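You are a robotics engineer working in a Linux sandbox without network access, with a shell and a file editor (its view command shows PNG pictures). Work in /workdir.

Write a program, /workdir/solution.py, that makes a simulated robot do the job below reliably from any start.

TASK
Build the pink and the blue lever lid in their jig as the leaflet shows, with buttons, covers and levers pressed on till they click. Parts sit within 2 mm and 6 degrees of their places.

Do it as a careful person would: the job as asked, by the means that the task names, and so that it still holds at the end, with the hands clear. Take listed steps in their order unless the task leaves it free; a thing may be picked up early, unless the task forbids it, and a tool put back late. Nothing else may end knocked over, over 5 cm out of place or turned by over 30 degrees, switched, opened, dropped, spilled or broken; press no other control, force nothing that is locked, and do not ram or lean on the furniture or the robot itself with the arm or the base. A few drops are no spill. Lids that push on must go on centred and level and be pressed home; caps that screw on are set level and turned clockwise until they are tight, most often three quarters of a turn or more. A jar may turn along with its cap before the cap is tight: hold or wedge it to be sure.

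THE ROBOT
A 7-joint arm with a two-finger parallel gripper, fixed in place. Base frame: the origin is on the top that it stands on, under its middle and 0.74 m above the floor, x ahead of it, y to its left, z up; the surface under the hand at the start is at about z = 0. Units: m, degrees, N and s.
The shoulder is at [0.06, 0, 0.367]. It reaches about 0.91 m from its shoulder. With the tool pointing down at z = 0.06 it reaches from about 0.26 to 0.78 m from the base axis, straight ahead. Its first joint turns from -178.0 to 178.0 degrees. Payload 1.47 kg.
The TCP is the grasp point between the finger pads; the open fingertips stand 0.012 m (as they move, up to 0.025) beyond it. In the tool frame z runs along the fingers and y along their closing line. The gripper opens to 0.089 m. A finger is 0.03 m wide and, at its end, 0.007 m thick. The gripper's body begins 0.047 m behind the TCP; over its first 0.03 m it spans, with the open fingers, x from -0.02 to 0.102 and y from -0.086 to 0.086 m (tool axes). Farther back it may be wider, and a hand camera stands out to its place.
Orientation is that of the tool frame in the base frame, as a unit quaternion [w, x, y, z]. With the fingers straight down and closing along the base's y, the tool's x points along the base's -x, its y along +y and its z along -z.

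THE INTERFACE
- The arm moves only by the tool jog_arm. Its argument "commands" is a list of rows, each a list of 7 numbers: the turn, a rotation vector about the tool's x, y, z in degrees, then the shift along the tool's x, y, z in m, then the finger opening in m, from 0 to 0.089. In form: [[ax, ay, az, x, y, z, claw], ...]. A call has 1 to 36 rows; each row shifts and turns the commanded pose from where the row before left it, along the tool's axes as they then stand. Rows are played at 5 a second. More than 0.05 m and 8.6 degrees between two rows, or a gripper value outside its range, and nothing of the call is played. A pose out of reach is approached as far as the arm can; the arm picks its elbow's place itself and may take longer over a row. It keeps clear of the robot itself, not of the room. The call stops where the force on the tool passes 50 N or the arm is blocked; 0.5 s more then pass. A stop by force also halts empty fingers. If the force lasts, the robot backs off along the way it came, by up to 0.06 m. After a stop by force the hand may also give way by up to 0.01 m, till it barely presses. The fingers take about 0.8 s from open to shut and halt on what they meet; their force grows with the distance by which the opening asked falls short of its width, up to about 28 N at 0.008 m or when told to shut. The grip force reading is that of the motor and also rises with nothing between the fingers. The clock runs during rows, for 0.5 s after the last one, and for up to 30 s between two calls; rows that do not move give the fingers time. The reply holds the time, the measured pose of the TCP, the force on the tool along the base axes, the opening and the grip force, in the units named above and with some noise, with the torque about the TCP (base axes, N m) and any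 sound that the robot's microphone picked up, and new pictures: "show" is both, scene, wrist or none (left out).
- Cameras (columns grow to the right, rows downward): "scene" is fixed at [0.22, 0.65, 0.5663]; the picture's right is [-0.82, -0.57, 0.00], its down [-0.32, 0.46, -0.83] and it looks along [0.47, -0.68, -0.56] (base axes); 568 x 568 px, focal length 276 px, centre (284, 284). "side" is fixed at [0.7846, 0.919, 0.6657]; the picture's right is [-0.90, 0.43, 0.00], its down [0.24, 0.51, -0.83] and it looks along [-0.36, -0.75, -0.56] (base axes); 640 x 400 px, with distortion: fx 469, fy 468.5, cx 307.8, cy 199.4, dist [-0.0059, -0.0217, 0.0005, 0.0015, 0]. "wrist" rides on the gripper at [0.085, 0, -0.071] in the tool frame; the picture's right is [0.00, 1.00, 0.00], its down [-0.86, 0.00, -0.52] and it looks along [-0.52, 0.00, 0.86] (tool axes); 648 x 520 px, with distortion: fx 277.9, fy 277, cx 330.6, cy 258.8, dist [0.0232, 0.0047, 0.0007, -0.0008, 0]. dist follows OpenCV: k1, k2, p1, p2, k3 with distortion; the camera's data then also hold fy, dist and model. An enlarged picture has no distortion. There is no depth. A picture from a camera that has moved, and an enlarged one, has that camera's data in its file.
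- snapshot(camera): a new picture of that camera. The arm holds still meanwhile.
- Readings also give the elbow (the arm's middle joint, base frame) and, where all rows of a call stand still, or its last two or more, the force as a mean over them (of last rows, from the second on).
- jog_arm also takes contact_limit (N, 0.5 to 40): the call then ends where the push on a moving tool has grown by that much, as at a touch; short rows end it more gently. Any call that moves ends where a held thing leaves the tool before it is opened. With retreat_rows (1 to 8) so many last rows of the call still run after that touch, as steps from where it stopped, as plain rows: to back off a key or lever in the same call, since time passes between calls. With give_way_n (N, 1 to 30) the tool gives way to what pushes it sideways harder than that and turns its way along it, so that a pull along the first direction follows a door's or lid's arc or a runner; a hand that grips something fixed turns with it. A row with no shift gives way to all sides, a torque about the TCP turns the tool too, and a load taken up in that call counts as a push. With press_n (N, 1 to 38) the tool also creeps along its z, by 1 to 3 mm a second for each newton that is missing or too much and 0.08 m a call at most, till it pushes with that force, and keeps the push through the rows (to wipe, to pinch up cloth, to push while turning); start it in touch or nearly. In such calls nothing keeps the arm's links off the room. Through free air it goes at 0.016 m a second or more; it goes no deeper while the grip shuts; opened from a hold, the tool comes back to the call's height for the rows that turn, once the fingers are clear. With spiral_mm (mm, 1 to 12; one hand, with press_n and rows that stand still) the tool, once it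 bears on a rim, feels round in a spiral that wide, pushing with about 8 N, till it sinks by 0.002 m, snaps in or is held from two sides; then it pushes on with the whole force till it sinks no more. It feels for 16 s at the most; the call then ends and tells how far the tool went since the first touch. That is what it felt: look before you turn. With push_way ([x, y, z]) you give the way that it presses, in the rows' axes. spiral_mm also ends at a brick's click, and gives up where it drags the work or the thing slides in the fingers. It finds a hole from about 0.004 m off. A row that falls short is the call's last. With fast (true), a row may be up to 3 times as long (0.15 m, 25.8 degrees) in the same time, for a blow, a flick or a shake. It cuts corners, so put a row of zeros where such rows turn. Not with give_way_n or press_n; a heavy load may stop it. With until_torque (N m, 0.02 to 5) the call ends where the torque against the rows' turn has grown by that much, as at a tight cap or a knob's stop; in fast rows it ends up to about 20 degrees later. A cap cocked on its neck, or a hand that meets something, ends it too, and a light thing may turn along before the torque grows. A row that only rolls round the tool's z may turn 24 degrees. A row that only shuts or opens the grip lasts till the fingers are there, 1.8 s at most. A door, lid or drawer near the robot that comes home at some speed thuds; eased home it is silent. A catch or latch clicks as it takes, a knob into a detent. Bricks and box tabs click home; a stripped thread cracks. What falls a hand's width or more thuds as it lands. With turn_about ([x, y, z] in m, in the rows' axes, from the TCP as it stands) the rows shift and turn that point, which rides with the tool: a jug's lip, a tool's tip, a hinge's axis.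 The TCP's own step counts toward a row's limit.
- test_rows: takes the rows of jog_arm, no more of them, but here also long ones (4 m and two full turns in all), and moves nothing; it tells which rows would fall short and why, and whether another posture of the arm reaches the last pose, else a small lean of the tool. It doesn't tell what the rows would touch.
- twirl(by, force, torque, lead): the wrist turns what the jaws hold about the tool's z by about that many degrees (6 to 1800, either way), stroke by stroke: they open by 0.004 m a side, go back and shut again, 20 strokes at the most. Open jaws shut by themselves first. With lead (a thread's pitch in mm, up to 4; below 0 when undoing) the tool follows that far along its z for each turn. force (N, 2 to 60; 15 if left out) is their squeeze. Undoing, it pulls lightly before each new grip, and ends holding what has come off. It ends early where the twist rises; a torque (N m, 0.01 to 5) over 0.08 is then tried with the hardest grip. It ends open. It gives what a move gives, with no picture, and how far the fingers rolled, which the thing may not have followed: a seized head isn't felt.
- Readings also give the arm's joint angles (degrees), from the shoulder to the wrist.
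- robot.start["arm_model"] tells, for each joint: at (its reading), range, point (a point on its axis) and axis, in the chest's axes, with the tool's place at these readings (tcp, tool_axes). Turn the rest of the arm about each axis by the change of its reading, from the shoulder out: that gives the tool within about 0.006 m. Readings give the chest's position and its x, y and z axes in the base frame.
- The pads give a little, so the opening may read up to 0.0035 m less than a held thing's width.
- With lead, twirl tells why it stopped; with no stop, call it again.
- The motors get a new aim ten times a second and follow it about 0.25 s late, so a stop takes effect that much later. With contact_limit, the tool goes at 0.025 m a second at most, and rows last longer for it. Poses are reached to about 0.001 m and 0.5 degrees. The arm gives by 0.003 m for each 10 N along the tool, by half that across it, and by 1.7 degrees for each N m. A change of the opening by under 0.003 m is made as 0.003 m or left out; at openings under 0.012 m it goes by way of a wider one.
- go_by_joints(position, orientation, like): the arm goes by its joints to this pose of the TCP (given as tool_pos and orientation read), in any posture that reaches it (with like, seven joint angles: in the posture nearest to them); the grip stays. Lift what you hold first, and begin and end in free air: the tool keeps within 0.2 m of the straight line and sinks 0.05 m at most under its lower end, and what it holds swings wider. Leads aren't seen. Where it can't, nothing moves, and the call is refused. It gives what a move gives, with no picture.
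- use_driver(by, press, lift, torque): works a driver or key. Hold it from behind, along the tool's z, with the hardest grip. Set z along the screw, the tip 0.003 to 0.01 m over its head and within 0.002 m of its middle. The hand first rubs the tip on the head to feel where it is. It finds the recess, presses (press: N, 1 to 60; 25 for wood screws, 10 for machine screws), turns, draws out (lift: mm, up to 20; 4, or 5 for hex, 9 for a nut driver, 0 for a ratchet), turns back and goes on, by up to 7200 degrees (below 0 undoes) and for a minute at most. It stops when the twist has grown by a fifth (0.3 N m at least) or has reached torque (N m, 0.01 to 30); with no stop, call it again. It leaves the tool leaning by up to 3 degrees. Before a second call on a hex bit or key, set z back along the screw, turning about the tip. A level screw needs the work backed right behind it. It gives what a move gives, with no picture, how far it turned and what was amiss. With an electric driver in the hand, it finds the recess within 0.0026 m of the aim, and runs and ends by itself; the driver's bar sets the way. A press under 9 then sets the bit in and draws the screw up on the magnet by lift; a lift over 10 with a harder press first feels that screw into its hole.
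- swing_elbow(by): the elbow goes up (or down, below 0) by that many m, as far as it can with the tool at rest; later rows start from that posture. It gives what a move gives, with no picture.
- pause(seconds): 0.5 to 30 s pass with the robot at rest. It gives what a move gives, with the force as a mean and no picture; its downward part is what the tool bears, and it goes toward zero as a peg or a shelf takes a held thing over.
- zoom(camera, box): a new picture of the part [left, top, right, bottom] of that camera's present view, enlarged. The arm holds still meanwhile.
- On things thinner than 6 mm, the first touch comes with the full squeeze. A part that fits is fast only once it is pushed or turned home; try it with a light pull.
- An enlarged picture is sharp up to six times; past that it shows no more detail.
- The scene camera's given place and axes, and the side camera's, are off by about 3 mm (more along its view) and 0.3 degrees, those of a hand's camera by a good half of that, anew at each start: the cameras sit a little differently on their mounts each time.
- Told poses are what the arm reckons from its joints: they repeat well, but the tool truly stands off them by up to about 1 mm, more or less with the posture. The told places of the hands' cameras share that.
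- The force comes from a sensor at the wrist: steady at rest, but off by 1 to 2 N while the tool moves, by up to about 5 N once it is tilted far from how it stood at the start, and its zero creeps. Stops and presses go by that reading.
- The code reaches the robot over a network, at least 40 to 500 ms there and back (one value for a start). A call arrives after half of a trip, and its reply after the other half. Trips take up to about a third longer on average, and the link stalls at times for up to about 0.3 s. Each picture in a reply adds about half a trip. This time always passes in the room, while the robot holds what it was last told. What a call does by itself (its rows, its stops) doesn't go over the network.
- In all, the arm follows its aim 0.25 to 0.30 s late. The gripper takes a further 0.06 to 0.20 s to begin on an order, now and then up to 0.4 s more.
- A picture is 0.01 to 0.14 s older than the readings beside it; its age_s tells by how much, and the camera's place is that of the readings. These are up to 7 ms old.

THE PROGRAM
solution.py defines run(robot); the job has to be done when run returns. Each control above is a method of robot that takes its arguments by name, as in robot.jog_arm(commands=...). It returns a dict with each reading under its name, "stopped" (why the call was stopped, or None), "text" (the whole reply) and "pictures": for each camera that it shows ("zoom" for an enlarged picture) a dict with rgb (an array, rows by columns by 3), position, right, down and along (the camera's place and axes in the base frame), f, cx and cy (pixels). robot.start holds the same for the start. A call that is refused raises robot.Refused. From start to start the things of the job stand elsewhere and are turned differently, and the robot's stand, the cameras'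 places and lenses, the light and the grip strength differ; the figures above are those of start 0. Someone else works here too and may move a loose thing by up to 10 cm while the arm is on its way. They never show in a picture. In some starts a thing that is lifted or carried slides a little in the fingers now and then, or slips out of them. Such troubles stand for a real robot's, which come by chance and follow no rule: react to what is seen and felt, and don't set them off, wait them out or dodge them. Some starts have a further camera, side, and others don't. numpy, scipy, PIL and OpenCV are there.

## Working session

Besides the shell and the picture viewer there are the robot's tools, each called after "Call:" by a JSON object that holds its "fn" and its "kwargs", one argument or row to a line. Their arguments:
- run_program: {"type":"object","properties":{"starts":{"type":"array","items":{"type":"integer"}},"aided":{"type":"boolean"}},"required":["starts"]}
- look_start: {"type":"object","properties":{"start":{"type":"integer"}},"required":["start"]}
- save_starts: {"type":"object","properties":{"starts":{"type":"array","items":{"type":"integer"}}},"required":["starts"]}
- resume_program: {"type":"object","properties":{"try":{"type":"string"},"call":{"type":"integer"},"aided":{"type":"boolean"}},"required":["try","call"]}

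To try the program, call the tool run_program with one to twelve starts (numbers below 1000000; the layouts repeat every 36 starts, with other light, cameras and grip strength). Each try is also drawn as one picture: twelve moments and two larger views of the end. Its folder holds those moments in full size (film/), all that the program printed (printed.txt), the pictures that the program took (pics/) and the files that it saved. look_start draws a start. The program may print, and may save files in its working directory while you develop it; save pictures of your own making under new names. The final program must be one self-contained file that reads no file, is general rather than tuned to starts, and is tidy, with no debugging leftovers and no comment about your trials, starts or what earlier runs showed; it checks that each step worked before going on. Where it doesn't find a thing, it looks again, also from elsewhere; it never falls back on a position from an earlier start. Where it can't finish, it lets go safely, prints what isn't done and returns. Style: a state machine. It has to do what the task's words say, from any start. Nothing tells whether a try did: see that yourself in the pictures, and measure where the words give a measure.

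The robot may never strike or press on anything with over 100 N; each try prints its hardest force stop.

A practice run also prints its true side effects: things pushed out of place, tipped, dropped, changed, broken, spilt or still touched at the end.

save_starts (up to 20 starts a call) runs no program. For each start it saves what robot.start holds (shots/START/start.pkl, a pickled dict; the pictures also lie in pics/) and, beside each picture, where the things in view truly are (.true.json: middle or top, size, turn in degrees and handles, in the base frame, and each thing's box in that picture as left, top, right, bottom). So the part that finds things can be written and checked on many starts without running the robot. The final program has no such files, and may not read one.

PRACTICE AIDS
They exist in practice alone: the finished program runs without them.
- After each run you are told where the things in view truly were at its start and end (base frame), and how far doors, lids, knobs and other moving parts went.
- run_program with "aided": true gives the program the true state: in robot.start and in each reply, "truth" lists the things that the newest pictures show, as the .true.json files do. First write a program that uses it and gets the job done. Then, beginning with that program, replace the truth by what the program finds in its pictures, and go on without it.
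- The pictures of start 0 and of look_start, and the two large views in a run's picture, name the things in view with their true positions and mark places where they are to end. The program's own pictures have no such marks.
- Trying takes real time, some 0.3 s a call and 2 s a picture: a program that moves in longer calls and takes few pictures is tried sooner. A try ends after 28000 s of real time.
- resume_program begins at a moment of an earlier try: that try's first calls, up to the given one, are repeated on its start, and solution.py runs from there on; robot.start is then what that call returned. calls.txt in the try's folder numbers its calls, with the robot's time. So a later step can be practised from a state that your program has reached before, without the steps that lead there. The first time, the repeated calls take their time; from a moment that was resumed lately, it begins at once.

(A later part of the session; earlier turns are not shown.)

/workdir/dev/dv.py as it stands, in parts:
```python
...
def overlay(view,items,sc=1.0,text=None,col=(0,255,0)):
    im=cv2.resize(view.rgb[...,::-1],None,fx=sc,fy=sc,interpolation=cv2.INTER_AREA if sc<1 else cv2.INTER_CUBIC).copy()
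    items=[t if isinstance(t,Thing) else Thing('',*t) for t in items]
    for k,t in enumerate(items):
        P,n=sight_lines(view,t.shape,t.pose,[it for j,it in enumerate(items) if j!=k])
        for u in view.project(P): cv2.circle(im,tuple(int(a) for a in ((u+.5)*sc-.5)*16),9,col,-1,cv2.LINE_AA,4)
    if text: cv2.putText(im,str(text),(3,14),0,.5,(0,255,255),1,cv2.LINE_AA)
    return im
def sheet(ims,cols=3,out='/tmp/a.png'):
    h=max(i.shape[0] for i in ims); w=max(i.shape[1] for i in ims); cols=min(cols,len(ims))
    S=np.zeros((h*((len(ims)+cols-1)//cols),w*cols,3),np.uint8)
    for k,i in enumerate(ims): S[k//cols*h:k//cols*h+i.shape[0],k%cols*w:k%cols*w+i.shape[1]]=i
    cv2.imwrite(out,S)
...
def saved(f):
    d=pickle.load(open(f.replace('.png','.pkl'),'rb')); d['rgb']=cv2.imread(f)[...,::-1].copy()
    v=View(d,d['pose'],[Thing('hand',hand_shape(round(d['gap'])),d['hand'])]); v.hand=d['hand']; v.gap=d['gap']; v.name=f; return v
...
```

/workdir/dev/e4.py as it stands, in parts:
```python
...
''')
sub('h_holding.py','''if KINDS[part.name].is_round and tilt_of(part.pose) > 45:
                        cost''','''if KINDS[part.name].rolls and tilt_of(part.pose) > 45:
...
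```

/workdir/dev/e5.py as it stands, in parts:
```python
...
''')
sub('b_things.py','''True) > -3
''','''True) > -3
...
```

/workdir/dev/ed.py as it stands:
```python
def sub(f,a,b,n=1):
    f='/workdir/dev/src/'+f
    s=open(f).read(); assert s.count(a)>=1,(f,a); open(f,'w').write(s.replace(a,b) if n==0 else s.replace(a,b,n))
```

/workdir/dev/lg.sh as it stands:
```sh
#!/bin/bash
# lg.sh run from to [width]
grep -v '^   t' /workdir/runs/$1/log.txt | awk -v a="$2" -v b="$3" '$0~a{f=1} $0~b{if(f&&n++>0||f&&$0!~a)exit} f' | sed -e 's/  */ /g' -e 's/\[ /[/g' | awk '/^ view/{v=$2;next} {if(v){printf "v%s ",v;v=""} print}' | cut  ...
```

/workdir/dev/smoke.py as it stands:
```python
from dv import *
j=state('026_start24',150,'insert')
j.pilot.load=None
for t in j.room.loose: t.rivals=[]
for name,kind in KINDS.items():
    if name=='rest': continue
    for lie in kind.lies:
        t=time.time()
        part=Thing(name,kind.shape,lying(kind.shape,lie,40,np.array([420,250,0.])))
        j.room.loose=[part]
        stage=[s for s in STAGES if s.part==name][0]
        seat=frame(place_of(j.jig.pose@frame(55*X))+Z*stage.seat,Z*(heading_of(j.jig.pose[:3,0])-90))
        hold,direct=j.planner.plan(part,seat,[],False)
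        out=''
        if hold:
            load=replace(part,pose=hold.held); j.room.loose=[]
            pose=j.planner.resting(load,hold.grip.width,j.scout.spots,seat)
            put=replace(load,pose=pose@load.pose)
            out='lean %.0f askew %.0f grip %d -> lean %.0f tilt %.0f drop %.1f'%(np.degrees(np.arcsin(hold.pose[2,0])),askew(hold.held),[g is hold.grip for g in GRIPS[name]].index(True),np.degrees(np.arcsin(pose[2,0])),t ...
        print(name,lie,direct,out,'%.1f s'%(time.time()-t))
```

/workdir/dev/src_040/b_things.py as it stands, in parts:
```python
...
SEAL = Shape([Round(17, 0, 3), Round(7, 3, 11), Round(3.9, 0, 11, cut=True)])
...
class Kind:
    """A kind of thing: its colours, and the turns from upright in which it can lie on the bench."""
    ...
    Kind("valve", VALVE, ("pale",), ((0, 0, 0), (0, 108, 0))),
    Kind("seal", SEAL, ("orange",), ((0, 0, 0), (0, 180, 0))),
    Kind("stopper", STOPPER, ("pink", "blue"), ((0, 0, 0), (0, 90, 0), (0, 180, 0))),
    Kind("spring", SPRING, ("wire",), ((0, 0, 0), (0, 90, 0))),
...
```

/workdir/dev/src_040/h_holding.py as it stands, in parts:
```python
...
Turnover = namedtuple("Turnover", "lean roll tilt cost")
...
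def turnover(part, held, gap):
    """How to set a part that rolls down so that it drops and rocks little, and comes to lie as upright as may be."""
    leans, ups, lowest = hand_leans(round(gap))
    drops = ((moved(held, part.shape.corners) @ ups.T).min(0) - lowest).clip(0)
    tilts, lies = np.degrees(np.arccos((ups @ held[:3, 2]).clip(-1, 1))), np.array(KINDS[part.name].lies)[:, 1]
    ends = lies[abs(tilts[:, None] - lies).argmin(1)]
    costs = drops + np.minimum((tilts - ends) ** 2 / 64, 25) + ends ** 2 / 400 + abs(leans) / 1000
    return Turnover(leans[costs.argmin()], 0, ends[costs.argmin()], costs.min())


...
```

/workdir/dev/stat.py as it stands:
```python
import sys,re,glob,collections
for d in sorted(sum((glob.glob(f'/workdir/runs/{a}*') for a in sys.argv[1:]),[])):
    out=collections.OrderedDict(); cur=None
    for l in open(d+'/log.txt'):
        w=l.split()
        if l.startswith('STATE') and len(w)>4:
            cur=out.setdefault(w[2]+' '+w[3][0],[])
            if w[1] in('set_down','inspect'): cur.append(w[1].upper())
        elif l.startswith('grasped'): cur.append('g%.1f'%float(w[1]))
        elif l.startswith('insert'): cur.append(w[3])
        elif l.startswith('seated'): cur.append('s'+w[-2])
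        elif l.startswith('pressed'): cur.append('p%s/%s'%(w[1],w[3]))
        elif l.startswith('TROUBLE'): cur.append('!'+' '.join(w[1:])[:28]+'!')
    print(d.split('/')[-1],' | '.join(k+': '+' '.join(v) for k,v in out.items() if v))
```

```bash
cd /workdir/dev; python3 stat.py 043 | cut -c1-620; ./lg.sh 043_start68 'STATE choose seal pink' 'ZZZ' 260 | grep -n -E 'STATE|TROUBLE|doubts \[|seal' | head -70 | cut -c1-260
```

```text
043_start59 valve p: g6.7 11.0 s0.64 | valve b: g6.7 SET_DOWN g6.7 12.0 s0.74 | seal p: g14.1 16.0 s0.61 | seal b: g13.7 SET_DOWN g13.7 16.1 s0.63 | stopper p: g50.8 19.4 s0.58 | stopper b: g50.8 SET_DOWN g50.8 19.3 s0.63 | spring p: g12.0 38.1 s0.54 | spring b: g12.4 SET_DOWN g12.8 38.7 s0.55 | button p: g13.7 51.0 s0.70 p1/26.2 | button b: g13.7 SET_DOWN g13.7 51.2 s0.73 p1/25.7 | cover p: g59.6 39.1 s0.60 p1/12.9 | cover b: g60.1 SET_DOWN g60.1 39.7 s0.54 p1/16.2 | lever p: g18.1 SET_DOWN g18.1 75.1 62.4 s0.48 p1/27.6 | lever b: g66.8 SET_DOWN g18.1 60.6 s0.55 p1/17.4
043_start60 valve p: g6.8 11.8 s0.68 | valve b: g6.8 10.6 s0.68 | seal p: g12.0 16.0 s0.67 | seal b: g13.5 SET_DOWN g14.0 18.3 s0.65 | stopper p: g49.9 19.6 s0.67 | stopper b: g50.4 19.2 s0.59 | spring p: g12.7 38.7 s0.60 | spring b: g12.7 38.5 s0.56 | button p: g14.0 52.2 s0.73 p1/24.6 | button b: g13.5 55.7 54.9 55.2 55.4 49.7 s0.77 p1/20.5 | cover p: g60.1 41.7 s0.67 p1/18.0 | cover b: g60.1 38.3 s0.68 | lever p: g17.9 62.3 s0.53 p1/21.0 | lever b: g17.9 61.3 s0.58 p1/19.6
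043_start61 valve p: g6.6 12.0 s0.69 | valve b: g6.6 11.7 s0.68 | seal p: g13.7 15.8 s0.62 | seal b: g13.7 15.8 s0.63 | stopper p: g50.7 19.6 s0.61 | stopper b: g49.9 19.8 s0.53 | spring p: g12.9 39.3 s0.55 | spring b: g12.5 SET_DOWN g12.5 39.1 s0.55 | button p: g14.0 50.9 s0.65 p1/18.8 | button b: g14.0 51.2 s0.72 p1/11.5 | cover p: g59.7 39.2 s0.63 p1/17.8 | cover b: g59.7 39.4 s0.57 p1/19.9 | lever p: g17.9 62.4 s0.48 p1/13.1 | lever b: g17.9 62.8 s0.62 p1/21.6
043_start62 valve p: g6.7 11.7 s0.66 | valve b: g6.7 12.0 s0.67 | seal p: g13.9 16.0 s0.62 | seal b: g13.2 18.4 s0.41 | stopper p: g49.9 19.6 s0.60 | stopper b: g50.4 19.7 s0.54 | spring p: g12.7 38.1 s0.52 | spring b: g12.7 39.7 s0.47 | button p: g13.9 51.5 s0.71 p1/24.7 | button b: g13.7 50.8 s0.75 p1/20.9 | cover p: g60.0 39.2 s0.60 p1/16.5 | cover b: g59.5 39.4 s0.57 p1/15.0 | lever p: g18.0 75.5 63.0 s0.47 p1/19.5 | lever b: g18.0 59.6 s0.50 p1/16.7
043_start63 valve p: g6.7 12.1 s0.69 | valve b: g6.7 11.9 s0.64 | seal p: g13.7 15.8 s0.66 | seal b: g12.4 15.9 s0.66 | stopper p: g50.8 19.7 s0.68 | stopper b: g50.8 19.7 s0.57 | spring p: g12.7 38.8 s0.59 | spring b: g12.7 !a move ended early (the held! g12.7 SET_DOWN g12.7 SET_DOWN g12.4 38.8 s0.55 | button p: g13.7 50.9 s0.71 p1/12.4 | button b: g13.9 51.0 s0.73 p1/12.3 | cover p: g60.0 39.7 s0.58 p1/-0.1 | cover b: g60.0 39.5 s0.57 p1/23.1 | lever p: g18.0 74.2 61.6 s0.51 p1/26.3 | lever b: g18.0 !a move ended early (the held! g67.2 SET_DOWN g18.0 62.2 s0.53 p1/25.8
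043_start64 valve p: g6.8 12.4 s0.68 | valve b: g6.8 12.0 s0.72 | seal p: g0.0 !the fingers did not close on! !it is no longer where it was! g12.1 16.2 s0.63 | seal b: g13.9 SET_DOWN g12.7 16.6 s0.63 | stopper p: g50.5 19.8 s0.59 | stopper b: g49.9 19.7 s0.64 | spring p: g12.1 38.3 s0.55 | spring b: g12.4 39.0 s0.61 | button p: g13.9 51.7 s0.68 p1/13.0 | button b: g13.9 50.2 s0.72 p1/14.5 | cover p: g59.5 39.6 s0.64 p1/19.0 | cover b: g59.5 39.3 s0.56 p1/18.4 | lever p: g18.0 73.7 73.6 61.6 s0.49 p1/18.8 | lever b: g18.0 75.6 75.5 62.6 s0.68 p1/27.3
043_start65 valve p: g6.7 12.2 s0.67 | valve b: g6.7 12.0 s0.63 | seal p: g13.7 16.7 s0.47 | seal b: g13.3 16.0 s0.65 | stopper p: g50.7 19.6 s0.64 | stopper b: g50.7 19.6 s0.64 | spring p: g12.9 39.7 s0.56 | spring b: g12.6 39.1 s0.51 | button p: g14.1 51.0 s0.71 p1/19.6 | button b: g14.1 51.0 s0.70 p1/23.6 | cover p: g59.6 40.4 s0.57 p1/12.8 | cover b: g59.6 39.1 s0.65 p1/15.1 | lever p: g18.1 61.8 s0.50 p1/18.8 | lever b: INSPECT g18.1 SET_DOWN g18.1 61.7 s0.58 p1/16.3
043_start66 valve p: g6.8 11.9 s0.76 | valve b: g6.8 11.9 s0.74 | seal p: g12.4 15.9 s0.63 | seal b: g12.0 16.2 s0.64 | stopper p: g50.0 20.0 s0.64 | stopper b: g50.8 18.9 s0.66 | spring p: g0.0 !the fingers did not close on! !it is no longer where it was! g12.4 39.0 s0.56 | spring b: g12.4 39.1 s0.54 | button p: g13.6 51.2 s0.70 p1/14.6 | button b: g13.6 50.9 s0.77 p1/14.4 | cover p: g59.6 40.1 s0.64 p1/15.0 | cover b: g59.6 39.8 s0.64 p1/0.1 | lever p: g18.0 62.3 s0.52 p1/21.4 | lever b: g14.0 SET_DOWN g18.0 75.0 75.5 77.9 62.9 s0.55 p1/16.2
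043_start67 valve p: g0.0 !the fingers did not close on! !it is no longer where it was! g6.7 11.7 s0.69 | valve b: g6.7 12.1 s0.72 | seal p: g13.7 15.9 s0.69 | seal b: g13.2 15.4 s0.68 | stopper p: g50.8 19.7 s0.64 | stopper b: g50.8 19.8 s0.64 | spring p: g12.4 38.7 s0.57 | spring b: g12.8 39.3 s0.57 | button p: g13.7 51.2 s0.75 p1/25.1 | button b: g14.1 51.3 s0.76 p1/18.4 | cover p: g59.6 39.5 s0.61 p1/19.9 | cover b: g59.6 39.5 s0.54 p1/15.7 | lever p: g66.8 SET_DOWN g18.1 74.4 74.4 74.7 62.3 s0.56 p1/11.3 | lever b: g18.1 62.5 s0.55 p1/25.7
043_start68 valve p: g6.9 11.6 s0.66 | valve b: g6.9 12.4 s0.64 | seal p: g14.1 !a move ended early (the held! g14.1 SET_DOWN g14.1 15.8 s0.59 | seal b: g16.8 SET_DOWN !it is nowhere to be seen! !it is nowhere to be seen! !it is nowhere to be seen! !it is nowhere to be seen!
043_start69 valve p: g6.8 12.0 s0.67 | valve b: g6.8 12.0 s0.68 | seal p: g14.1 16.1 s0.66 | seal b: g13.3 15.8 s0.67 | stopper p: g50.9 19.6 s0.64 | stopper b: g50.2 19.7 s0.60 | spring p: g12.9 38.7 s0.57 | spring b: g12.5 38.8 s0.62 | button p: g14.1 51.5 s0.70 p1/26.3 | button b: g14.1 51.4 s0.76 p1/20.2 | cover p: g60.0 39.5 s0.59 p1/24.6 | cover b: g59.7 39.3 s0.66 p1/17.9 | lever p: g17.9 61.2 s0.57 p1/26.4 | lever b: g17.9 62.2 s0.57 p1/22.4
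043_start70 valve p: g6.9 12.7 s0.67 | valve b: g6.9 SET_DOWN g6.9 12.2 s0.72 | seal p: g13.9 18.3 s0.63 | seal b: g13.9 16.5 s0.67 | stopper p: g50.8 19.9 s0.61 | stopper b: g50.8 19.8 s0.58 | spring p: g12.9 39.0 s0.58 | spring b: g12.5 38.7 s0.56 | button p: g13.5 50.9 s0.69 p1/20.5 | button b: g13.5 51.8 s0.74 p1/19.2 | cover p: g59.7 39.5 s0.61 p1/21.1 | cover b: g60.1 39.5 s0.67 p1/23.0 | lever p: g18.2 75.0 74.9 75.0 62.4 s0.48 p1/14.1 | lever b: g18.2 63.3 s0.59 p1/17.5
1:STATE choose seal pink 240 s call 93
2:plan seal [516. 346.9 0. 0. 0. 0. ] [37.3 572.9 29.4 -0. -0. 72.7] open 28 cost 0.0 True
3:STATE approach seal pink 240 s call 93
4:v22  seen seal orange [515.7 347.5 0. 0. 0. 0. ] (772, 0.95, 1.0, 0.62) w4.0; doubts
5:plan seal [515.7 347.5 0. 0. 0. 0. ] [37.3 573.1 29.4 -0. -0. 72.7] open 28 cost 0.0 True
6:STATE grasp seal pink 244 s call 98
8:STATE carry seal pink 247 s call 101
9:TROUBLE a move ended early (the held thing left the tool; the commanded pose is now the measured one) 
10:STATE recover seal pink 249 s call 103
11:STATE choose seal pink 250 s call 104
12:plan seal [152.7 -84.4 0. 0. 0. 0. ] [-42.2 125.7 33.5 -18.8 20.8 42.2] open 28 cost 14.0 False
13:STATE approach seal pink 252 s call 104
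14:v23  seen seal orange [153.4 -84.3 -0. 0. 0. 0. ] (569, 0.94, 1.0, 0.58) w4.0; doubts
15:plan seal [153.4 -84.3 -0. 0. 0. 0. ] [-41.9 126.1 33.5 -18.7 20.8 41.9] open 28 cost 13.3 False
16:STATE grasp seal pink 260 s call 109
18:STATE set_down seal pink 264 s call 112
20:v24  seen seal orange [293.4 -205.2 0. 0. 0. 0. ] (1022, 0.94, 1.0, 0.61) w3.9; doubts [267. -129.]
22:STATE choose seal pink 277 s call 125
23:plan seal [293.5 -205.3 0. 0. 0. 0. ] [-41.3 310.9 29.4 0. 0. -118.7] open 28 cost 0.3 True
24:STATE approach seal pink 277 s call 125
25:v26  seen seal orange [293.8 -205.1 0. 0. 0. 0. ] (774, 0.96, 1.0, 0.55) w4.0; doubts
26:plan seal [293.8 -205.1 0. 0. 0. 0. ] [-41.3 311. 29.4 0. 0. -118.7] open 28 cost 0.0 True
27:STATE grasp seal pink 281 s call 130
29:STATE carry seal pink 284 s call 133
30:STATE line_up seal pink 292 s call 137
33:STATE insert seal pink 293 s call 139
35:STATE release seal pink 298 s call 142
37:STATE next_step seal pink 301 s call 146
38:STATE choose seal blue 301 s call 146
39:v29  seen cover pink [464.1 129.5 -0. -0. -0. -152.7] (3303, 0.89, 1.0, 0.64) w1.6; lever pale [382.5 137.9 -0.9 -1.4 -0.9 -144.2] (1122, 0.99, 0.99, 0.84) w1.7; spring wire [584.1 245.4 -0. 0. 0. 120. ] (157, 0.7, 1.0, 0.46) w1.3; doubts [214. 126.] [480. 
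40:v30  seen seal orange [479.9 329.2 11. 0. 180. 0. ] (817, 0.97, 1.0, 0.65) w3.8; doubts
41:plan seal [479.9 329.2 11. 0. 180. 0. ] [39.2 536.9 32.6 -52.9 18.4 -109.2] open 48 cost 39.7 False
42:STATE approach seal blue 315 s call 152
43:v31  seen seal orange [479.6 330.4 11. 0. 180. 0. ] (880, 0.95, 1.0, 0.57) w4.0; doubts
44:plan seal [479.6 330.4 11. 0. 180. 0. ] [39.3 537.5 32.6 -52.9 18.5 -109.3] open 48 cost 38.5 False
45:STATE grasp seal blue 322 s call 157
47:STATE set_down seal blue 327 s call 161
52:STATE choose seal blue 345 s call 172
53:v33  seen button red [518.3 431.8 7. 33.2 85.5 -33.2] (80, 0.4, 1.0, 0.66) w1.8; button red [591. 302.6 0. 0. 0. 0. ] (234, 0.92, 1.0, 0.73) w1.6; doubts [464. 127.] [583. 245.] [528. 441.] [510. 422.]
54:v34  seen button red [518.3 431.9 7. 33.7 85.4 -33.7] (77, 0.4, 1.0, 0.55) w3.0; doubts [528. 441.] [510. 422.]
55:v35  seen cover blue [208.3 109.1 -0. -0. -0. -175.9] (3220, 0.93, 1.0, 0.65) w1.3; lever pale [381.5 137.1 1.4 -9. -1.9 -144.9] (1083, 0.96, 0.91, 0.65) w1.3; doubts [459. 134.] [269. -37.] [375. -1.]
57:v37  seen button red [516.1 430. 7. 35.8 84.7 -35.8] (68, 0.39, 1.0, 0.38) w3.9; doubts [526. 440.] [507. 419.]
58:v38  seen button red [516.6 431.6 7. 44.4 81.8 -44.4] (71, 0.39, 1.0, 0.33) w3.6; doubts [507. 420.]
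63:v43  seen doubts [382. 136.]
64:v44  seen stopper pink [625.3 504.8 0. 0. 0. 0. ] (2468, 0.97, 1.0, 0.66) w1.5; button red [522.2 426.1 0. 0. 0. 0. ] (83, 0.41, 1.0, 0.23) w1.5 (old); doubts [739. 399.] [591. 302.] [528. 440.] [510. 421.]
65:v45  seen spring wire [582.3 246.3 0. 0. 0. -30. ] (135, 0.69, 1.0, 0.38) w1.8; doubts [683. 318.] [463. 128.] [590. 304.]
66:v46  seen doubts [258. -119.]
68:v48  seen cover blue [208.9 108.6 -0. -0. -0. -175.7] (3273, 0.93, 1.0, 0.65) w1.3; doubts [383. 135.]
69:v49  seen seal orange [523.5 427.9 11. 0. 180. 0. ] (697, 0.9, 1.0, 0.56) w1.1 (old); doubts [626. 505.]
71:v51  seen doubts [267. -128.]
74:v54  seen stopper pink [625.6 505.2 0. 0. 0. 0. ] (2497, 0.96, 1.0, 0.67) w1.5; button red [524.1 425.5 0. 0. 0. 0. ] (84, 0.4, 1.0, 0.21) w1.4 (old); button red [591.3 302.5 0. 0. 0. 0. ] (206, 0.89, 1.0, 0.77) w1.2; doubts [684. 318.] [380. 136.] [511. 42
75:v55  seen button red [518.3 433.4 7. 17.4 88.8 -17.4] (80, 0.4, 1.0, 0.16) w3.7; button red [519.5 421.2 7. -109.1 31.4 109.1] (50, 0.37, 0.65, 0.2) w1.0; doubts [529. 442.]
78:v58  seen rest black [258.6 -102.8 0. 0. 0. -45. ] (1760, 0.87, 1.0, 0.51) w1.9; button red [422.7 9.2 0. 0. 0. 0. ] (205, 0.93, 1.0, 0.71) w1.8; spring wire [376.9 -1. 0. 0. 0. 180. ] (92, 0.56, 1.0, 0.37) w1.9; doubts [275. -48.] [453. 108.]
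81:TROUBLE it is nowhere to be seen 
82:STATE recover seal blue 514 s call 274
83:STATE choose seal blue 514 s call 275
84:v61  seen button red [525.4 428.6 7. -99.6 43.2 99.6] (79, 0.39, 1.0, 0.55) w1.7; doubts [626. 506.] [526. 445.] [510. 426.]
85:v62  seen button red [521. 433.8 0. 0. 0. 0. ] (85, 0.39, 1.0, 0.22) w3.2; doubts [611. 494.] [618. 482.] [510. 426.] [527. 446.] [602. 503.]
86:v63  seen rest black [684.1 318.4 0. 0. 0. -45.1] (1541, 0.82, 1.0, 0.58) w1.8; stopper pink [626. 506.1 0. 0. 0. 0. ] (2423, 0.92, 1.0, 0.64) w1.3; seal orange [512. 444.5 0. 0. 0. 0. ] (494, 0.64, 1.0, 0.18) w1.2 (old); button red [591.4 303.7 0. 0. 0. 0.
88:v65  seen seal orange [533.5 425.2 0. 0. 0. 0. ] (652, 0.88, 1.0, 0.25) w1.1 (old); doubts
91:v68  seen rest black [259. -104.9 0. 0. 0. 134.9] (874, 0.6, 1.0, 0.6) w1.2; doubts [275. -27.] [196. 89.]
92:v69  seen stopper pink [625.8 505.6 0. 0. 0. 0. ] (2174, 0.76, 1.0, 0.56) w1.8; button red [522.7 427.5 7. -105.5 36.1 105.5] (81, 0.4, 1.0, 0.44) w1.6 (old); doubts [507. 427.] [524. 443.]
93:v70  seen button red [512.1 434.4 7. 21.6 88.1 -21.6] (80, 0.4, 1.0, 0.21) w3.4; doubts [611. 488.] [524. 443.] [506. 424.]
94:v71  seen cover blue [208.4 108.5 -0. -0. -0. -175.4] (3258, 0.93, 1.0, 0.66) w1.3; doubts [382. 135.]
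95:v72  seen seal orange [523.1 428.3 11. 0. 180. 0. ] (702, 0.91, 1.0, 0.58) w1.1 (old); doubts [626. 505.]
96:v73  seen spring wire [582.2 246.1 0. 0. 0. -30. ] (141, 0.73, 1.0, 0.4) w1.8; doubts [682. 319.] [472. 131.] [590. 304.]
101:v78  seen rest black [683.7 318.2 0. 0. 0. -45.1] (1424, 0.8, 1.0, 0.58) w1.7; button red [590.9 303.8 0. 0. 0. 0. ] (244, 0.86, 1.0, 0.73) w2.0; spring wire [583. 246.6 0. 0. 0. 60. ] (104, 0.53, 1.0, 0.39) w2.0; doubts [748. 375.]
102:v79  seen cover blue [209. 108.1 -0. -0. -0. -176.1] (3416, 0.82, 1.0, 0.69) w1.8; lever pale [383.1 136.5 1.7 -6.5 -1.5 -144. ] (901, 0.95, 0.81, 0.65) w0.7 (old); doubts [467. 130.]
103:v80  seen stopper pink [625.3 505.3 0. 0. 0. 0. ] (2466, 0.97, 1.0, 0.65) w1.5; button red [522.6 426.8 0. 0. 0. 0. ] (84, 0.41, 1.0, 0.21) w1.5 (old); doubts [739. 400.] [528. 440.] [510. 422.] [591. 303.]
104:v81  seen button red [516.4 432.9 7. 24.5 87.6 -24.5] (77, 0.39, 1.0, 0.15) w3.5; doubts [511. 421.] [528. 441.]
```

View /workdir/runs/043_start68/film.png

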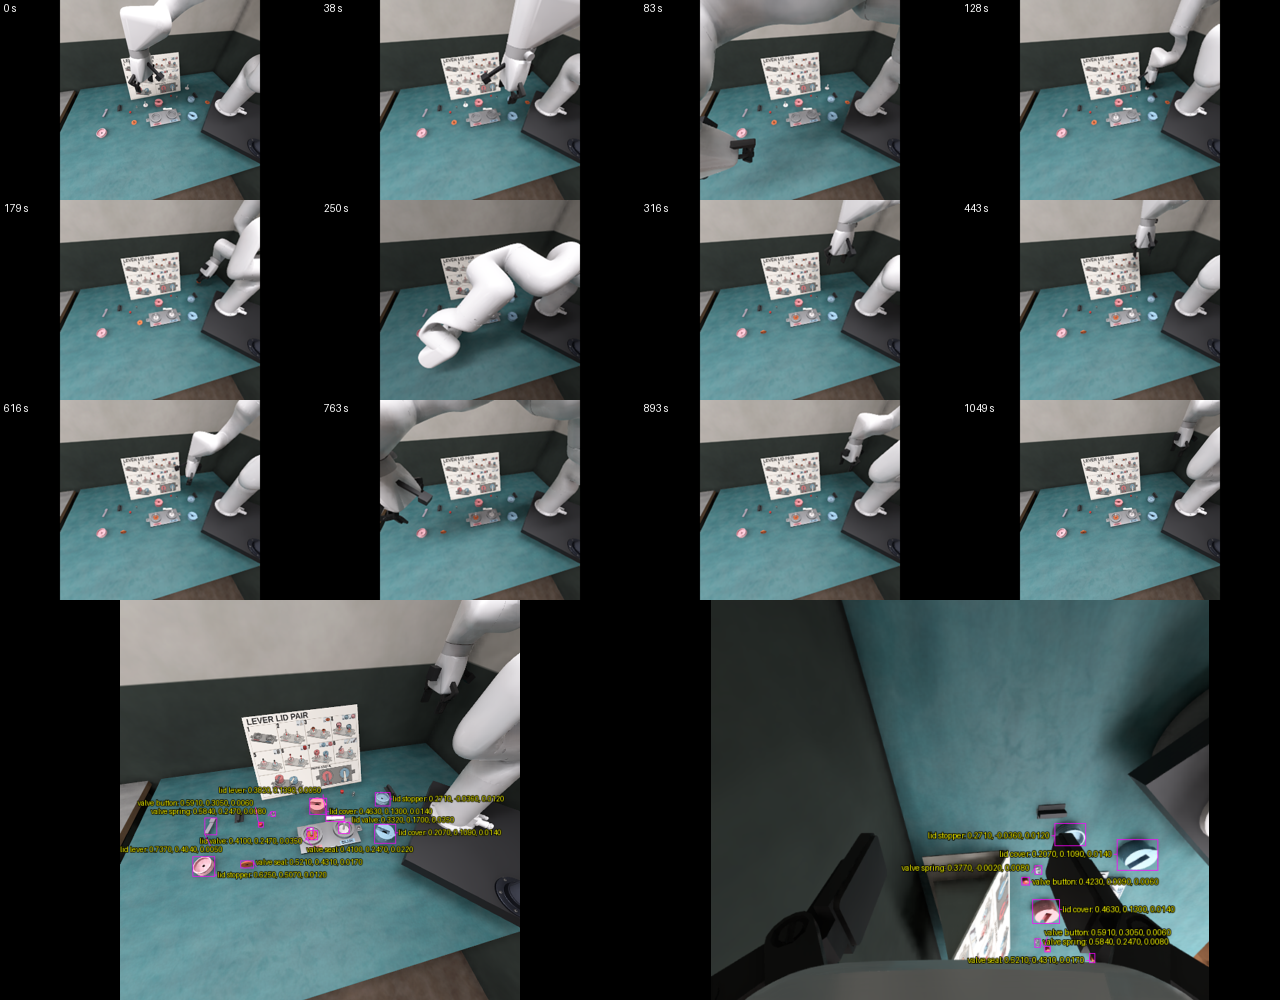

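```bash
cd /workdir/dev; awk '/STATE grasp seal blue/{f=1} /STATE choose seal blue 345/{exit} f' /workdir/runs/043_start68/log.txt | cut -c1-200; python3 - <<'EOF'
from dv import *
sheet([overlay(saved(f'/workdir/runs/043_start68/v{n:03d}.png'),[],0.6,n) for n in (31,32,34,37,49,62)])
EOF
```

```text
STATE grasp seal blue 322 s call 157
   t247.1 [  44.1  556.    65.9  -51.    22.8 -114.2] J [ 63.  72.  -5.  58. -35.  92. 142.] F [-1.1  0.8  0.4] g48.3   
   t250.2 [  39.2  537.6   32.6  -52.7   18.5 -109.4] J [ 59.  69.  -4.  69. -38.  84. 146.] F [-1.2  1.   0.6] g48.3   
   t251.6 [  39.4  538.1   33.4  -52.7   18.5 -109.5] J [ 60.  69.  -4.  69. -38.  84. 146.] F [-1.5  1.6  2.1] g16.8   
grasped 16.8 [ 0.3 -0.4 -1.1 -0.  -0.2  0.2]
   t252.7 [  44.2  555.7   65.5  -50.9   23.  -114.4] J [ 63.  72.  -4.  58. -36.  93. 143.] F [-1.2  0.4 -0.1] g16.8   
STATE set_down seal blue 327 s call 161
  way Turnover(lean=np.float64(-50.0), roll=0, tilt=None, cost=0)
   t253.5 [  44.2  555.6   76.1  -51.    23.  -114.3] J [ 63.  70.  -4.  59. -36.  93. 142.] F [-1.6  0.6  0.6] g16.8   
REFUSED [ 68.9  54.3  -4.7  86.4 -44.4  70.3 -39.9]
   t261.4 [ 47.6 559.   77.3 -50.8   8.7  40.8] J [ 53.  59.  17.  79. -58.  84.   6.] F [-1.1  1.   0. ] g16.8   
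   t264.0 [ 49.  554.   76.6 -49.8   5.6  83.8] J [ 50.  57.  21.  85. -63.  82. -33.] F [-1.5  0.8  0.3] g16.8   
   t266.5 [ 45.6 551.3  49.8 -50.1   2.7  87.1] J [ 48.  58.  19.  86. -65.  78. -32.] F [-0.9  0.4  0. ] g16.8   
   t267.7 [ 45.6 551.3  49.8 -50.1   2.7  87.1] J [ 48.  58.  19.  87. -65.  78. -32.] F [-1.   0.4  0. ] g45.6   
   t268.7 [ 50.3 556.2  88.3 -49.8   6.8  82.4] J [ 52.  56.  21.  83. -62.  84. -33.] F [-1.   0.  -0.2] g45.6   
   t270.2 [ 50.4 555.4 209.4 -49.8   6.7  82.3] J [ 49.  43.  25.  86. -58.  91. -40.] F [-1.2  0.6  0. ] g88.8   
   t272.1 [ 45.5 470.  209.8  -0.1   0.   -0.1] J [ 44.   9.   1. 126.  -0.  44.   0.] F [ 0.   0.9 -0.5] g88.8   
   t273.2 [ 45.5 470.2 210.   -0.1   0.    0. ] J [ 44.   9.   1. 126.  -0.  44.   0.] F [ 0.1  1.1 -0.6] g88.8   
   view 32
  seen doubts
  follow [462.1 376.2  45.1  75.7  15.2  53. ] 0.03
```

View /tmp/a.png

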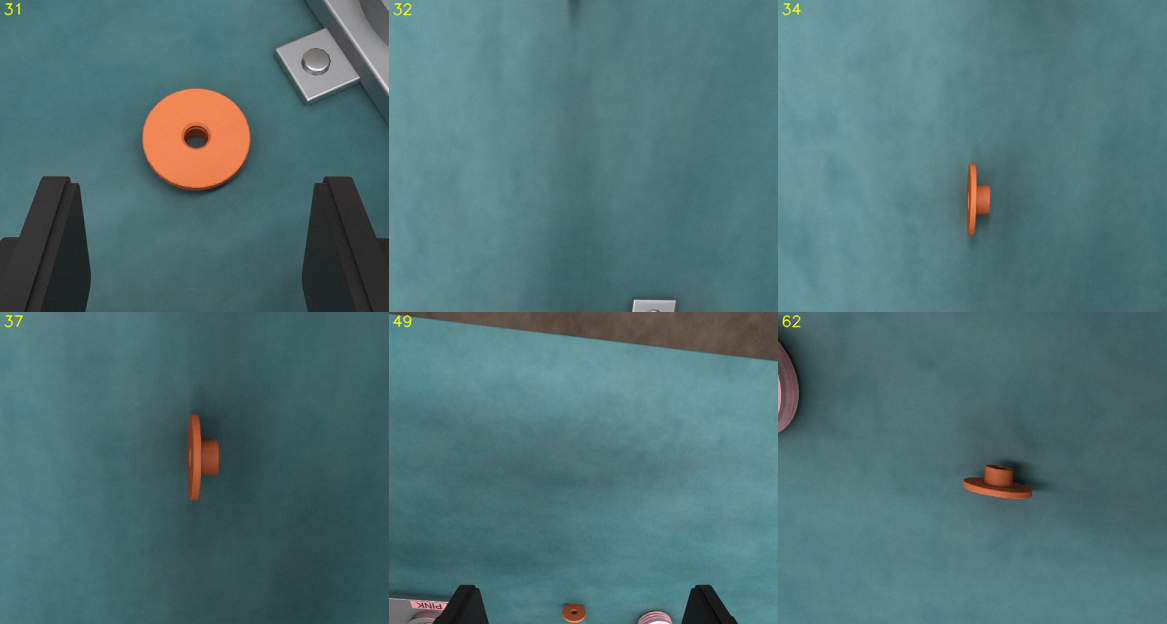

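```bash
cd /workdir/dev; cat > /tmp/e.py <<'EOF'
from ed import sub
sub('b_things.py','Kind("seal", SEAL, ("orange",), ((0, 0, 0), (0, 180, 0))),','Kind("seal", SEAL, ("orange",), ((0, 0, 0), (0, 87, 0), (0, 180, 0))),')
EOF
PYTHONPATH=. python3 /tmp/e.py; python3 smoke.py | grep -A1 seal | cut -c1-200; python3 reg.py '043_start68' 'button red .5[12]|seal' | cut -c1-330 | head -40;  python3 build.py 043_start68 152 1
```

```text
seal (0, 0, 0) True lean 0 askew 0 grip 0 -> lean 0 tilt 0 drop 0.0 0.4 s
  way Turnover(lean=np.int64(39), roll=0, tilt=np.int64(0), cost=np.float64(18.25425865890234))
seal (0, 87, 0) False lean -28 askew 59 grip 1 -> lean 39 tilt 20 drop 12.0 0.4 s
  way Turnover(lean=np.int64(-29), roll=0, tilt=np.int64(87), cost=np.float64(19.963122673108877))
seal (0, 180, 0) False lean 56 askew 124 grip 1 -> lean -29 tilt 95 drop 0.0 4.9 s
  way Turnover(lean=np.int64(0), roll=0, tilt=np.int64(0), cost=np.float64(0.0))
49
043_start68 v33 lost ['button [518.0, 432.0, 7.0, 33.0, 86.0, -33.0]'] new ['seal [518.0, 433.0, 17.0, 33.0, 82.0, -35.0] (274, 0.88, 1.0, 0.55)']
043_start68 v34 lost ['button [518.0, 432.0, 7.0, 34.0, 85.0, -34.0]'] new ['seal [518.0, 433.0, 17.0, 33.0, 82.0, -35.0] (285, 0.92, 1.0, 0.46)']
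043_start68 v36 lost ['button [519.0, 427.0, 0.0, 0.0, 0.0, 0.0]'] new ['seal [518.0, 433.0, 17.0, 31.0, 83.0, -33.0] (243, 0.85, 1.0, 0.52)']
043_start68 v37 lost ['button [516.0, 430.0, 7.0, 36.0, 85.0, -36.0]'] new ['seal [518.0, 433.0, 17.0, 30.0, 83.0, -32.0] (200, 0.72, 1.0, 0.38)']
043_start68 v38 lost ['button [517.0, 432.0, 7.0, 44.0, 82.0, -44.0]'] new ['seal [518.0, 433.0, 17.0, 30.0, 83.0, -32.0] (199, 0.71, 1.0, 0.39)']
043_start68 v39 lost ['button [523.0, 428.0, 7.0, -100.0, 43.0, 100.0]'] new ['seal [518.0, 434.0, 17.0, 33.0, 82.0, -35.0] (426, 0.76, 1.0, 0.43)']
043_start68 v44 lost ['button [522.0, 426.0, 0.0, 0.0, 0.0, 0.0]'] new ['seal [517.0, 433.0, 17.0, 33.0, 82.0, -35.0] (420, 0.94, 1.0, 0.51)']
043_start68 v49 lost ['seal [524.0, 428.0, 11.0, 0.0, 180.0, 0.0]'] new ['seal [518.0, 433.0, 17.0, 32.0, 83.0, -34.0] (761, 0.93, 1.0, 0.66)']
043_start68 v54 lost ['button [524.0, 426.0, 0.0, 0.0, 0.0, 0.0]'] new ['seal [517.0, 434.0, 17.0, 33.0, 82.0, -35.0] (486, 0.95, 1.0, 0.51)']
043_start68 v55 lost ['button [518.0, 433.0, 7.0, 17.0, 89.0, -17.0]', 'button [520.0, 421.0, 7.0, -109.0, 31.0, 109.0]'] new ['seal [517.0, 434.0, 17.0, 33.0, 82.0, -35.0] (474, 0.93, 1.0, 0.41)']
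043_start68 v61 lost ['button [525.0, 429.0, 7.0, -100.0, 43.0, 100.0]'] new ['seal [518.0, 434.0, 17.0, 33.0, 82.0, -35.0] (336, 0.73, 1.0, 0.51)']
043_start68 v62 lost ['button [521.0, 434.0, 0.0, 0.0, 0.0, 0.0]'] new ['seal [518.0, 434.0, 17.0, 33.0, 82.0, -35.0] (327, 0.7, 1.0, 0.39)']
043_start68 v63 lost ['seal [512.0, 444.0, 0.0, 0.0, 0.0, 0.0]'] new ['seal [519.0, 432.0, 17.0, -98.0, 40.0, 104.0] (615, 0.89, 1.0, 0.61)']
043_start68 v65 lost ['seal [534.0, 425.0, 0.0, 0.0, 0.0, 0.0]'] new ['seal [517.0, 433.0, 17.0, 32.0, 83.0, -34.0] (721, 0.94, 1.0, 0.68)']
043_start68 v70 lost ['button [512.0, 434.0, 7.0, 22.0, 88.0, -22.0]'] new ['seal [518.0, 434.0, 17.0, 33.0, 82.0, -35.0] (367, 0.74, 1.0, 0.44)']
043_start68 v72 lost ['seal [523.0, 428.0, 11.0, 0.0, 180.0, 0.0]'] new ['seal [517.0, 434.0, 17.0, 32.0, 83.0, -34.0] (779, 0.96, 1.0, 0.68)']
043_start68 v80 lost ['button [523.0, 427.0, 0.0, 0.0, 0.0, 0.0]'] new ['seal [517.0, 434.0, 17.0, 33.0, 82.0, -35.0] (417, 0.93, 1.0, 0.51)']
043_start68 v81 lost ['button [516.0, 433.0, 7.0, 24.0, 88.0, -24.0]'] new ['seal [517.0, 434.0, 17.0, 33.0, 82.0, -35.0] (408, 0.91, 1.0, 0.41)']
043_start68 v88 lost ['button [517.0, 436.0, 0.0, 0.0, 0.0, 0.0]'] new ['seal [518.0, 434.0, 17.0, 33.0, 82.0, -35.0] (544, 0.8, 1.0, 0.54)']
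043_start68 v89 lost ['button [517.0, 436.0, 0.0, 0.0, 0.0, 0.0]'] new ['seal [518.0, 434.0, 17.0, 33.0, 82.0, -35.0] (544, 0.79, 1.0, 0.43)']
043_start68 v92 lost ['button [523.0, 428.0, 0.0, 0.0, 0.0, 0.0]'] new ['seal [517.0, 433.0, 17.0, 33.0, 82.0, -35.0] (419, 0.94, 1.0, 0.52)']
043_start68 v93 lost ['button [517.0, 429.0, 7.0, 27.0, 87.0, -27.0]'] new ['seal [517.0, 433.0, 17.0, 33.0, 82.0, -35.0] (409, 0.91, 1.0, 0.42)']
043_start68 v95 lost ['button [522.0, 427.0, 7.0, -99.0, 44.0, 99.0]'] new ['seal [517.0, 434.0, 17.0, 33.0, 82.0, -35.0] (422, 0.75, 1.0, 0.45)']
043_start68 v102 lost ['button [524.0, 429.0, 0.0, 0.0, 0.0, 0.0]'] new ['seal [518.0, 433.0, 17.0, 33.0, 82.0, -35.0] (348, 0.92, 1.0, 0.52)']
043_start68 v103 lost ['button [523.0, 429.0, 0.0, 0.0, 0.0, 0.0]'] new ['seal [517.0, 433.0, 17.0, 33.0, 82.0, -35.0] (338, 0.9, 1.0, 0.42)']
043_start68 v110 lost ['button [516.0, 430.0, 0.0, 0.0, 0.0, 0.0]'] new ['seal [518.0, 433.0, 17.0, 33.0, 82.0, -35.0] (379, 0.77, 1.0, 0.5)']
043_start68 v114 lost ['seal [523.0, 428.0, 11.0, 0.0, 180.0, 0.0]'] new ['seal [517.0, 433.0, 17.0, 32.0, 83.0, -34.0] (774, 0.95, 1.0, 0.66)']
043_start68 v115 lost ['button [524.0, 429.0, 0.0, 0.0, 0.0, 0.0]'] new ['seal [518.0, 434.0, 17.0, 33.0, 82.0, -35.0] (427, 0.93, 1.0, 0.5)']
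043_start68 v118 lost ['seal [534.0, 426.0, 0.0, 0.0, 0.0, 0.0]'] new ['seal [517.0, 434.0, 17.0, 32.0, 83.0, -34.0] (728, 0.93, 1.0, 0.67)']
043_start68 v120 lost ['button [523.0, 426.0, 7.0, -100.0, 43.0, 100.0]'] new ['seal [518.0, 433.0, 17.0, 33.0, 82.0, -35.0] (328, 0.72, 1.0, 0.5)']
043_start68 v121 lost ['button [516.0, 434.0, 7.0, 34.0, 85.0, -34.0]'] new ['seal [518.0, 433.0, 17.0, 33.0, 82.0, -35.0] (326, 0.72, 1.0, 0.44)']
043_start68 v122 lost ['button [517.0, 434.0, 7.0, 35.0, 85.0, -35.0]'] new ['seal [518.0, 433.0, 17.0, 33.0, 82.0, -35.0] (325, 0.72, 1.0, 0.44)']
043_start68 v128 lost ['button [523.0, 427.0, 0.0, 0.0, 0.0, 0.0]'] new ['seal [517.0, 434.0, 17.0, 33.0, 82.0, -35.0] (423, 0.93, 1.0, 0.52)']
043_start68 v129 lost ['button [518.0, 430.0, 7.0, 29.0, 86.0, -29.0]'] new ['seal [517.0, 434.0, 17.0, 33.0, 82.0, -35.0] (411, 0.92, 1.0, 0.41)']
043_start68 v131 lost ['seal [523.0, 428.0, 11.0, 0.0, 180.0, 0.0]'] new ['seal [517.0, 433.0, 17.0, 33.0, 82.0, -34.0] (763, 0.94, 1.0, 0.7)']
043_start68 v139 lost ['button [517.0, 432.0, 0.0, 0.0, 0.0, 0.0]'] new ['seal [518.0, 434.0, 17.0, 33.0, 82.0, -35.0] (378, 0.76, 1.0, 0.49)']
043_start68 v140 lost ['button [517.0, 432.0, 0.0, 0.0, 0.0, 0.0]'] new ['seal [518.0, 434.0, 17.0, 33.0, 82.0, -35.0] (371, 0.74, 1.0, 0.43)']
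043_start68 v141 lost ['seal [514.0, 438.0, 11.0, 0.0, 180.0, 0.0]'] new ['seal [518.0, 434.0, 17.0, 32.0, 83.0, -34.0] (633, 0.79, 1.0, 0.59)']
/workdir/runs/043_start68/st/152_approach.pkl
```

```bash
cd /workdir/dev; cat > /tmp/e.py <<'EOF'
from ed import sub
sub('b_things.py','(0, 87, 0)','(0, 90, 0)')
sub('h_holding.py','''    return Turnover(leans[costs.argmin()], 0, ends[costs.argmin()], costs.min())''','''    if part.name == "seal":  # stood on its rim, it tips easily toward its hub
        costs += 2 * (tilts - 85).clip(0)
    return Turnover(leans[costs.argmin()], 0, ends[costs.argmin()], costs.min())''')
EOF
PYTHONPATH=. python3 /tmp/e.py; python3 smoke.py | grep -B1 seal | cut -c1-200;  python3 build.py 043_start68 152 1
```

```text
  way Turnover(lean=np.int64(0), roll=0, tilt=np.int64(0), cost=np.float64(0.0))
seal (0, 0, 0) True lean 0 askew 0 grip 0 -> lean 0 tilt 0 drop 0.0 0.4 s
  way Turnover(lean=np.int64(43), roll=0, tilt=np.int64(0), cost=np.float64(19.25406277985246))
seal (0, 90, 0) False lean -28 askew 62 grip 1 -> lean 43 tilt 19 drop 13.6 0.4 s
  way Turnover(lean=np.int64(-39), roll=0, tilt=np.int64(90), cost=np.float64(25.09157943339013))
seal (0, 180, 0) False lean 56 askew 124 grip 1 -> lean -39 tilt 85 drop 4.4 1.8 s
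/workdir/runs/043_start68/st/152_approach.pkl
```

Call:
{"fn": "resume_program", "kwargs": {
  "try": "043_start68",
  "call": 152
}}

```text
start 68: the program crashed; ended at 397 s after 107 calls; force stops 0; side effects: none; picture: runs/044_start68/film.png
truly, at the start (base frame, m): lid valve middle [0.54, 0.195, 0.023], turned -44.0 degrees; valve seal middle [0.516, 0.348, 0.006], turned -11.0 degrees; lid stopper middle [0.625, 0.507, 0.012], turned -84.0 degrees; valve spring middle [0.584, 0.247, 0.008], turned 135.0 degrees; lid valve middle [0.348, -0.151, 0.023], turned 121.0 degrees; valve seal middle [0.154, -0.084, 0.006], turned -54.0 degrees; lid stopper middle [0.271, -0.036, 0.012], turned -123.0 degrees; valve spring middle [0.377, -0.002, 0.008], turned -48.0 degrees; valve button middle [0.591, 0.305, 0.006], turned 18.0 degrees; lid cover middle [0.463, 0.13, 0.014], turned -152.0 degrees; lid lever middle [0.737, 0.404, 0.005], turned 121.0 degrees; valve button middle [0.423, 0.009, 0.006], turned 67.0 degrees; lid cover middle [0.207, 0.109, 0.014], turned -176.0 degrees; lid lever middle [0.382, 0.139, 0.005], turned -144.0 degrees; leaflet middle [0.595, -0.002, 0.133], turned -133.0 degrees
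truly, at the end (base frame, m): lid valve middle [0.41, 0.247, 0.035], turned -29.0 degrees; valve seal middle [0.333, 0.17, 0.022], turned 76.0 degrees; lid stopper middle [0.625, 0.507, 0.012], turned -84.0 degrees; valve spring middle [0.584, 0.247, 0.008], turned 135.0 degrees; lid valve middle [0.333, 0.17, 0.035], turned 178.0 degrees; valve seal middle [0.41, 0.247, 0.022], turned -111.0 degrees; lid stopper middle [0.271, -0.036, 0.012], turned -123.0 degrees; valve spring middle [0.377, -0.002, 0.008], turned -48.0 degrees; valve button middle [0.591, 0.305, 0.006], turned 18.0 degrees; lid cover middle [0.463, 0.13, 0.014], turned -152.0 degrees; lid lever middle [0.737, 0.404, 0.005], turned 121.0 degrees; valve button middle [0.423, 0.009, 0.006], turned 67.0 degrees; lid cover middle [0.207, 0.109, 0.014], turned -176.0 degrees; lid lever middle [0.382, 0.139, 0.005], turned -144.0 degrees; leaflet middle [0.595, -0.002, 0.133], turned -133.0 degrees
Traceback (most recent call last):
  File "solution.py", line 2078, in run
    job,name=resumed(robot); job.run(getattr(job,name))
                             ~~~~~~~^^^^^^^^^^^^^^^^^^^
  File "solution.py", line 1613, in run
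    state = state()
  File "solution.py", line 1984, in finish
    part = self.built[colour][name]
           ~~~~~~~~~~~~~~~~~~^^^^^^
KeyError: 'cover'
```

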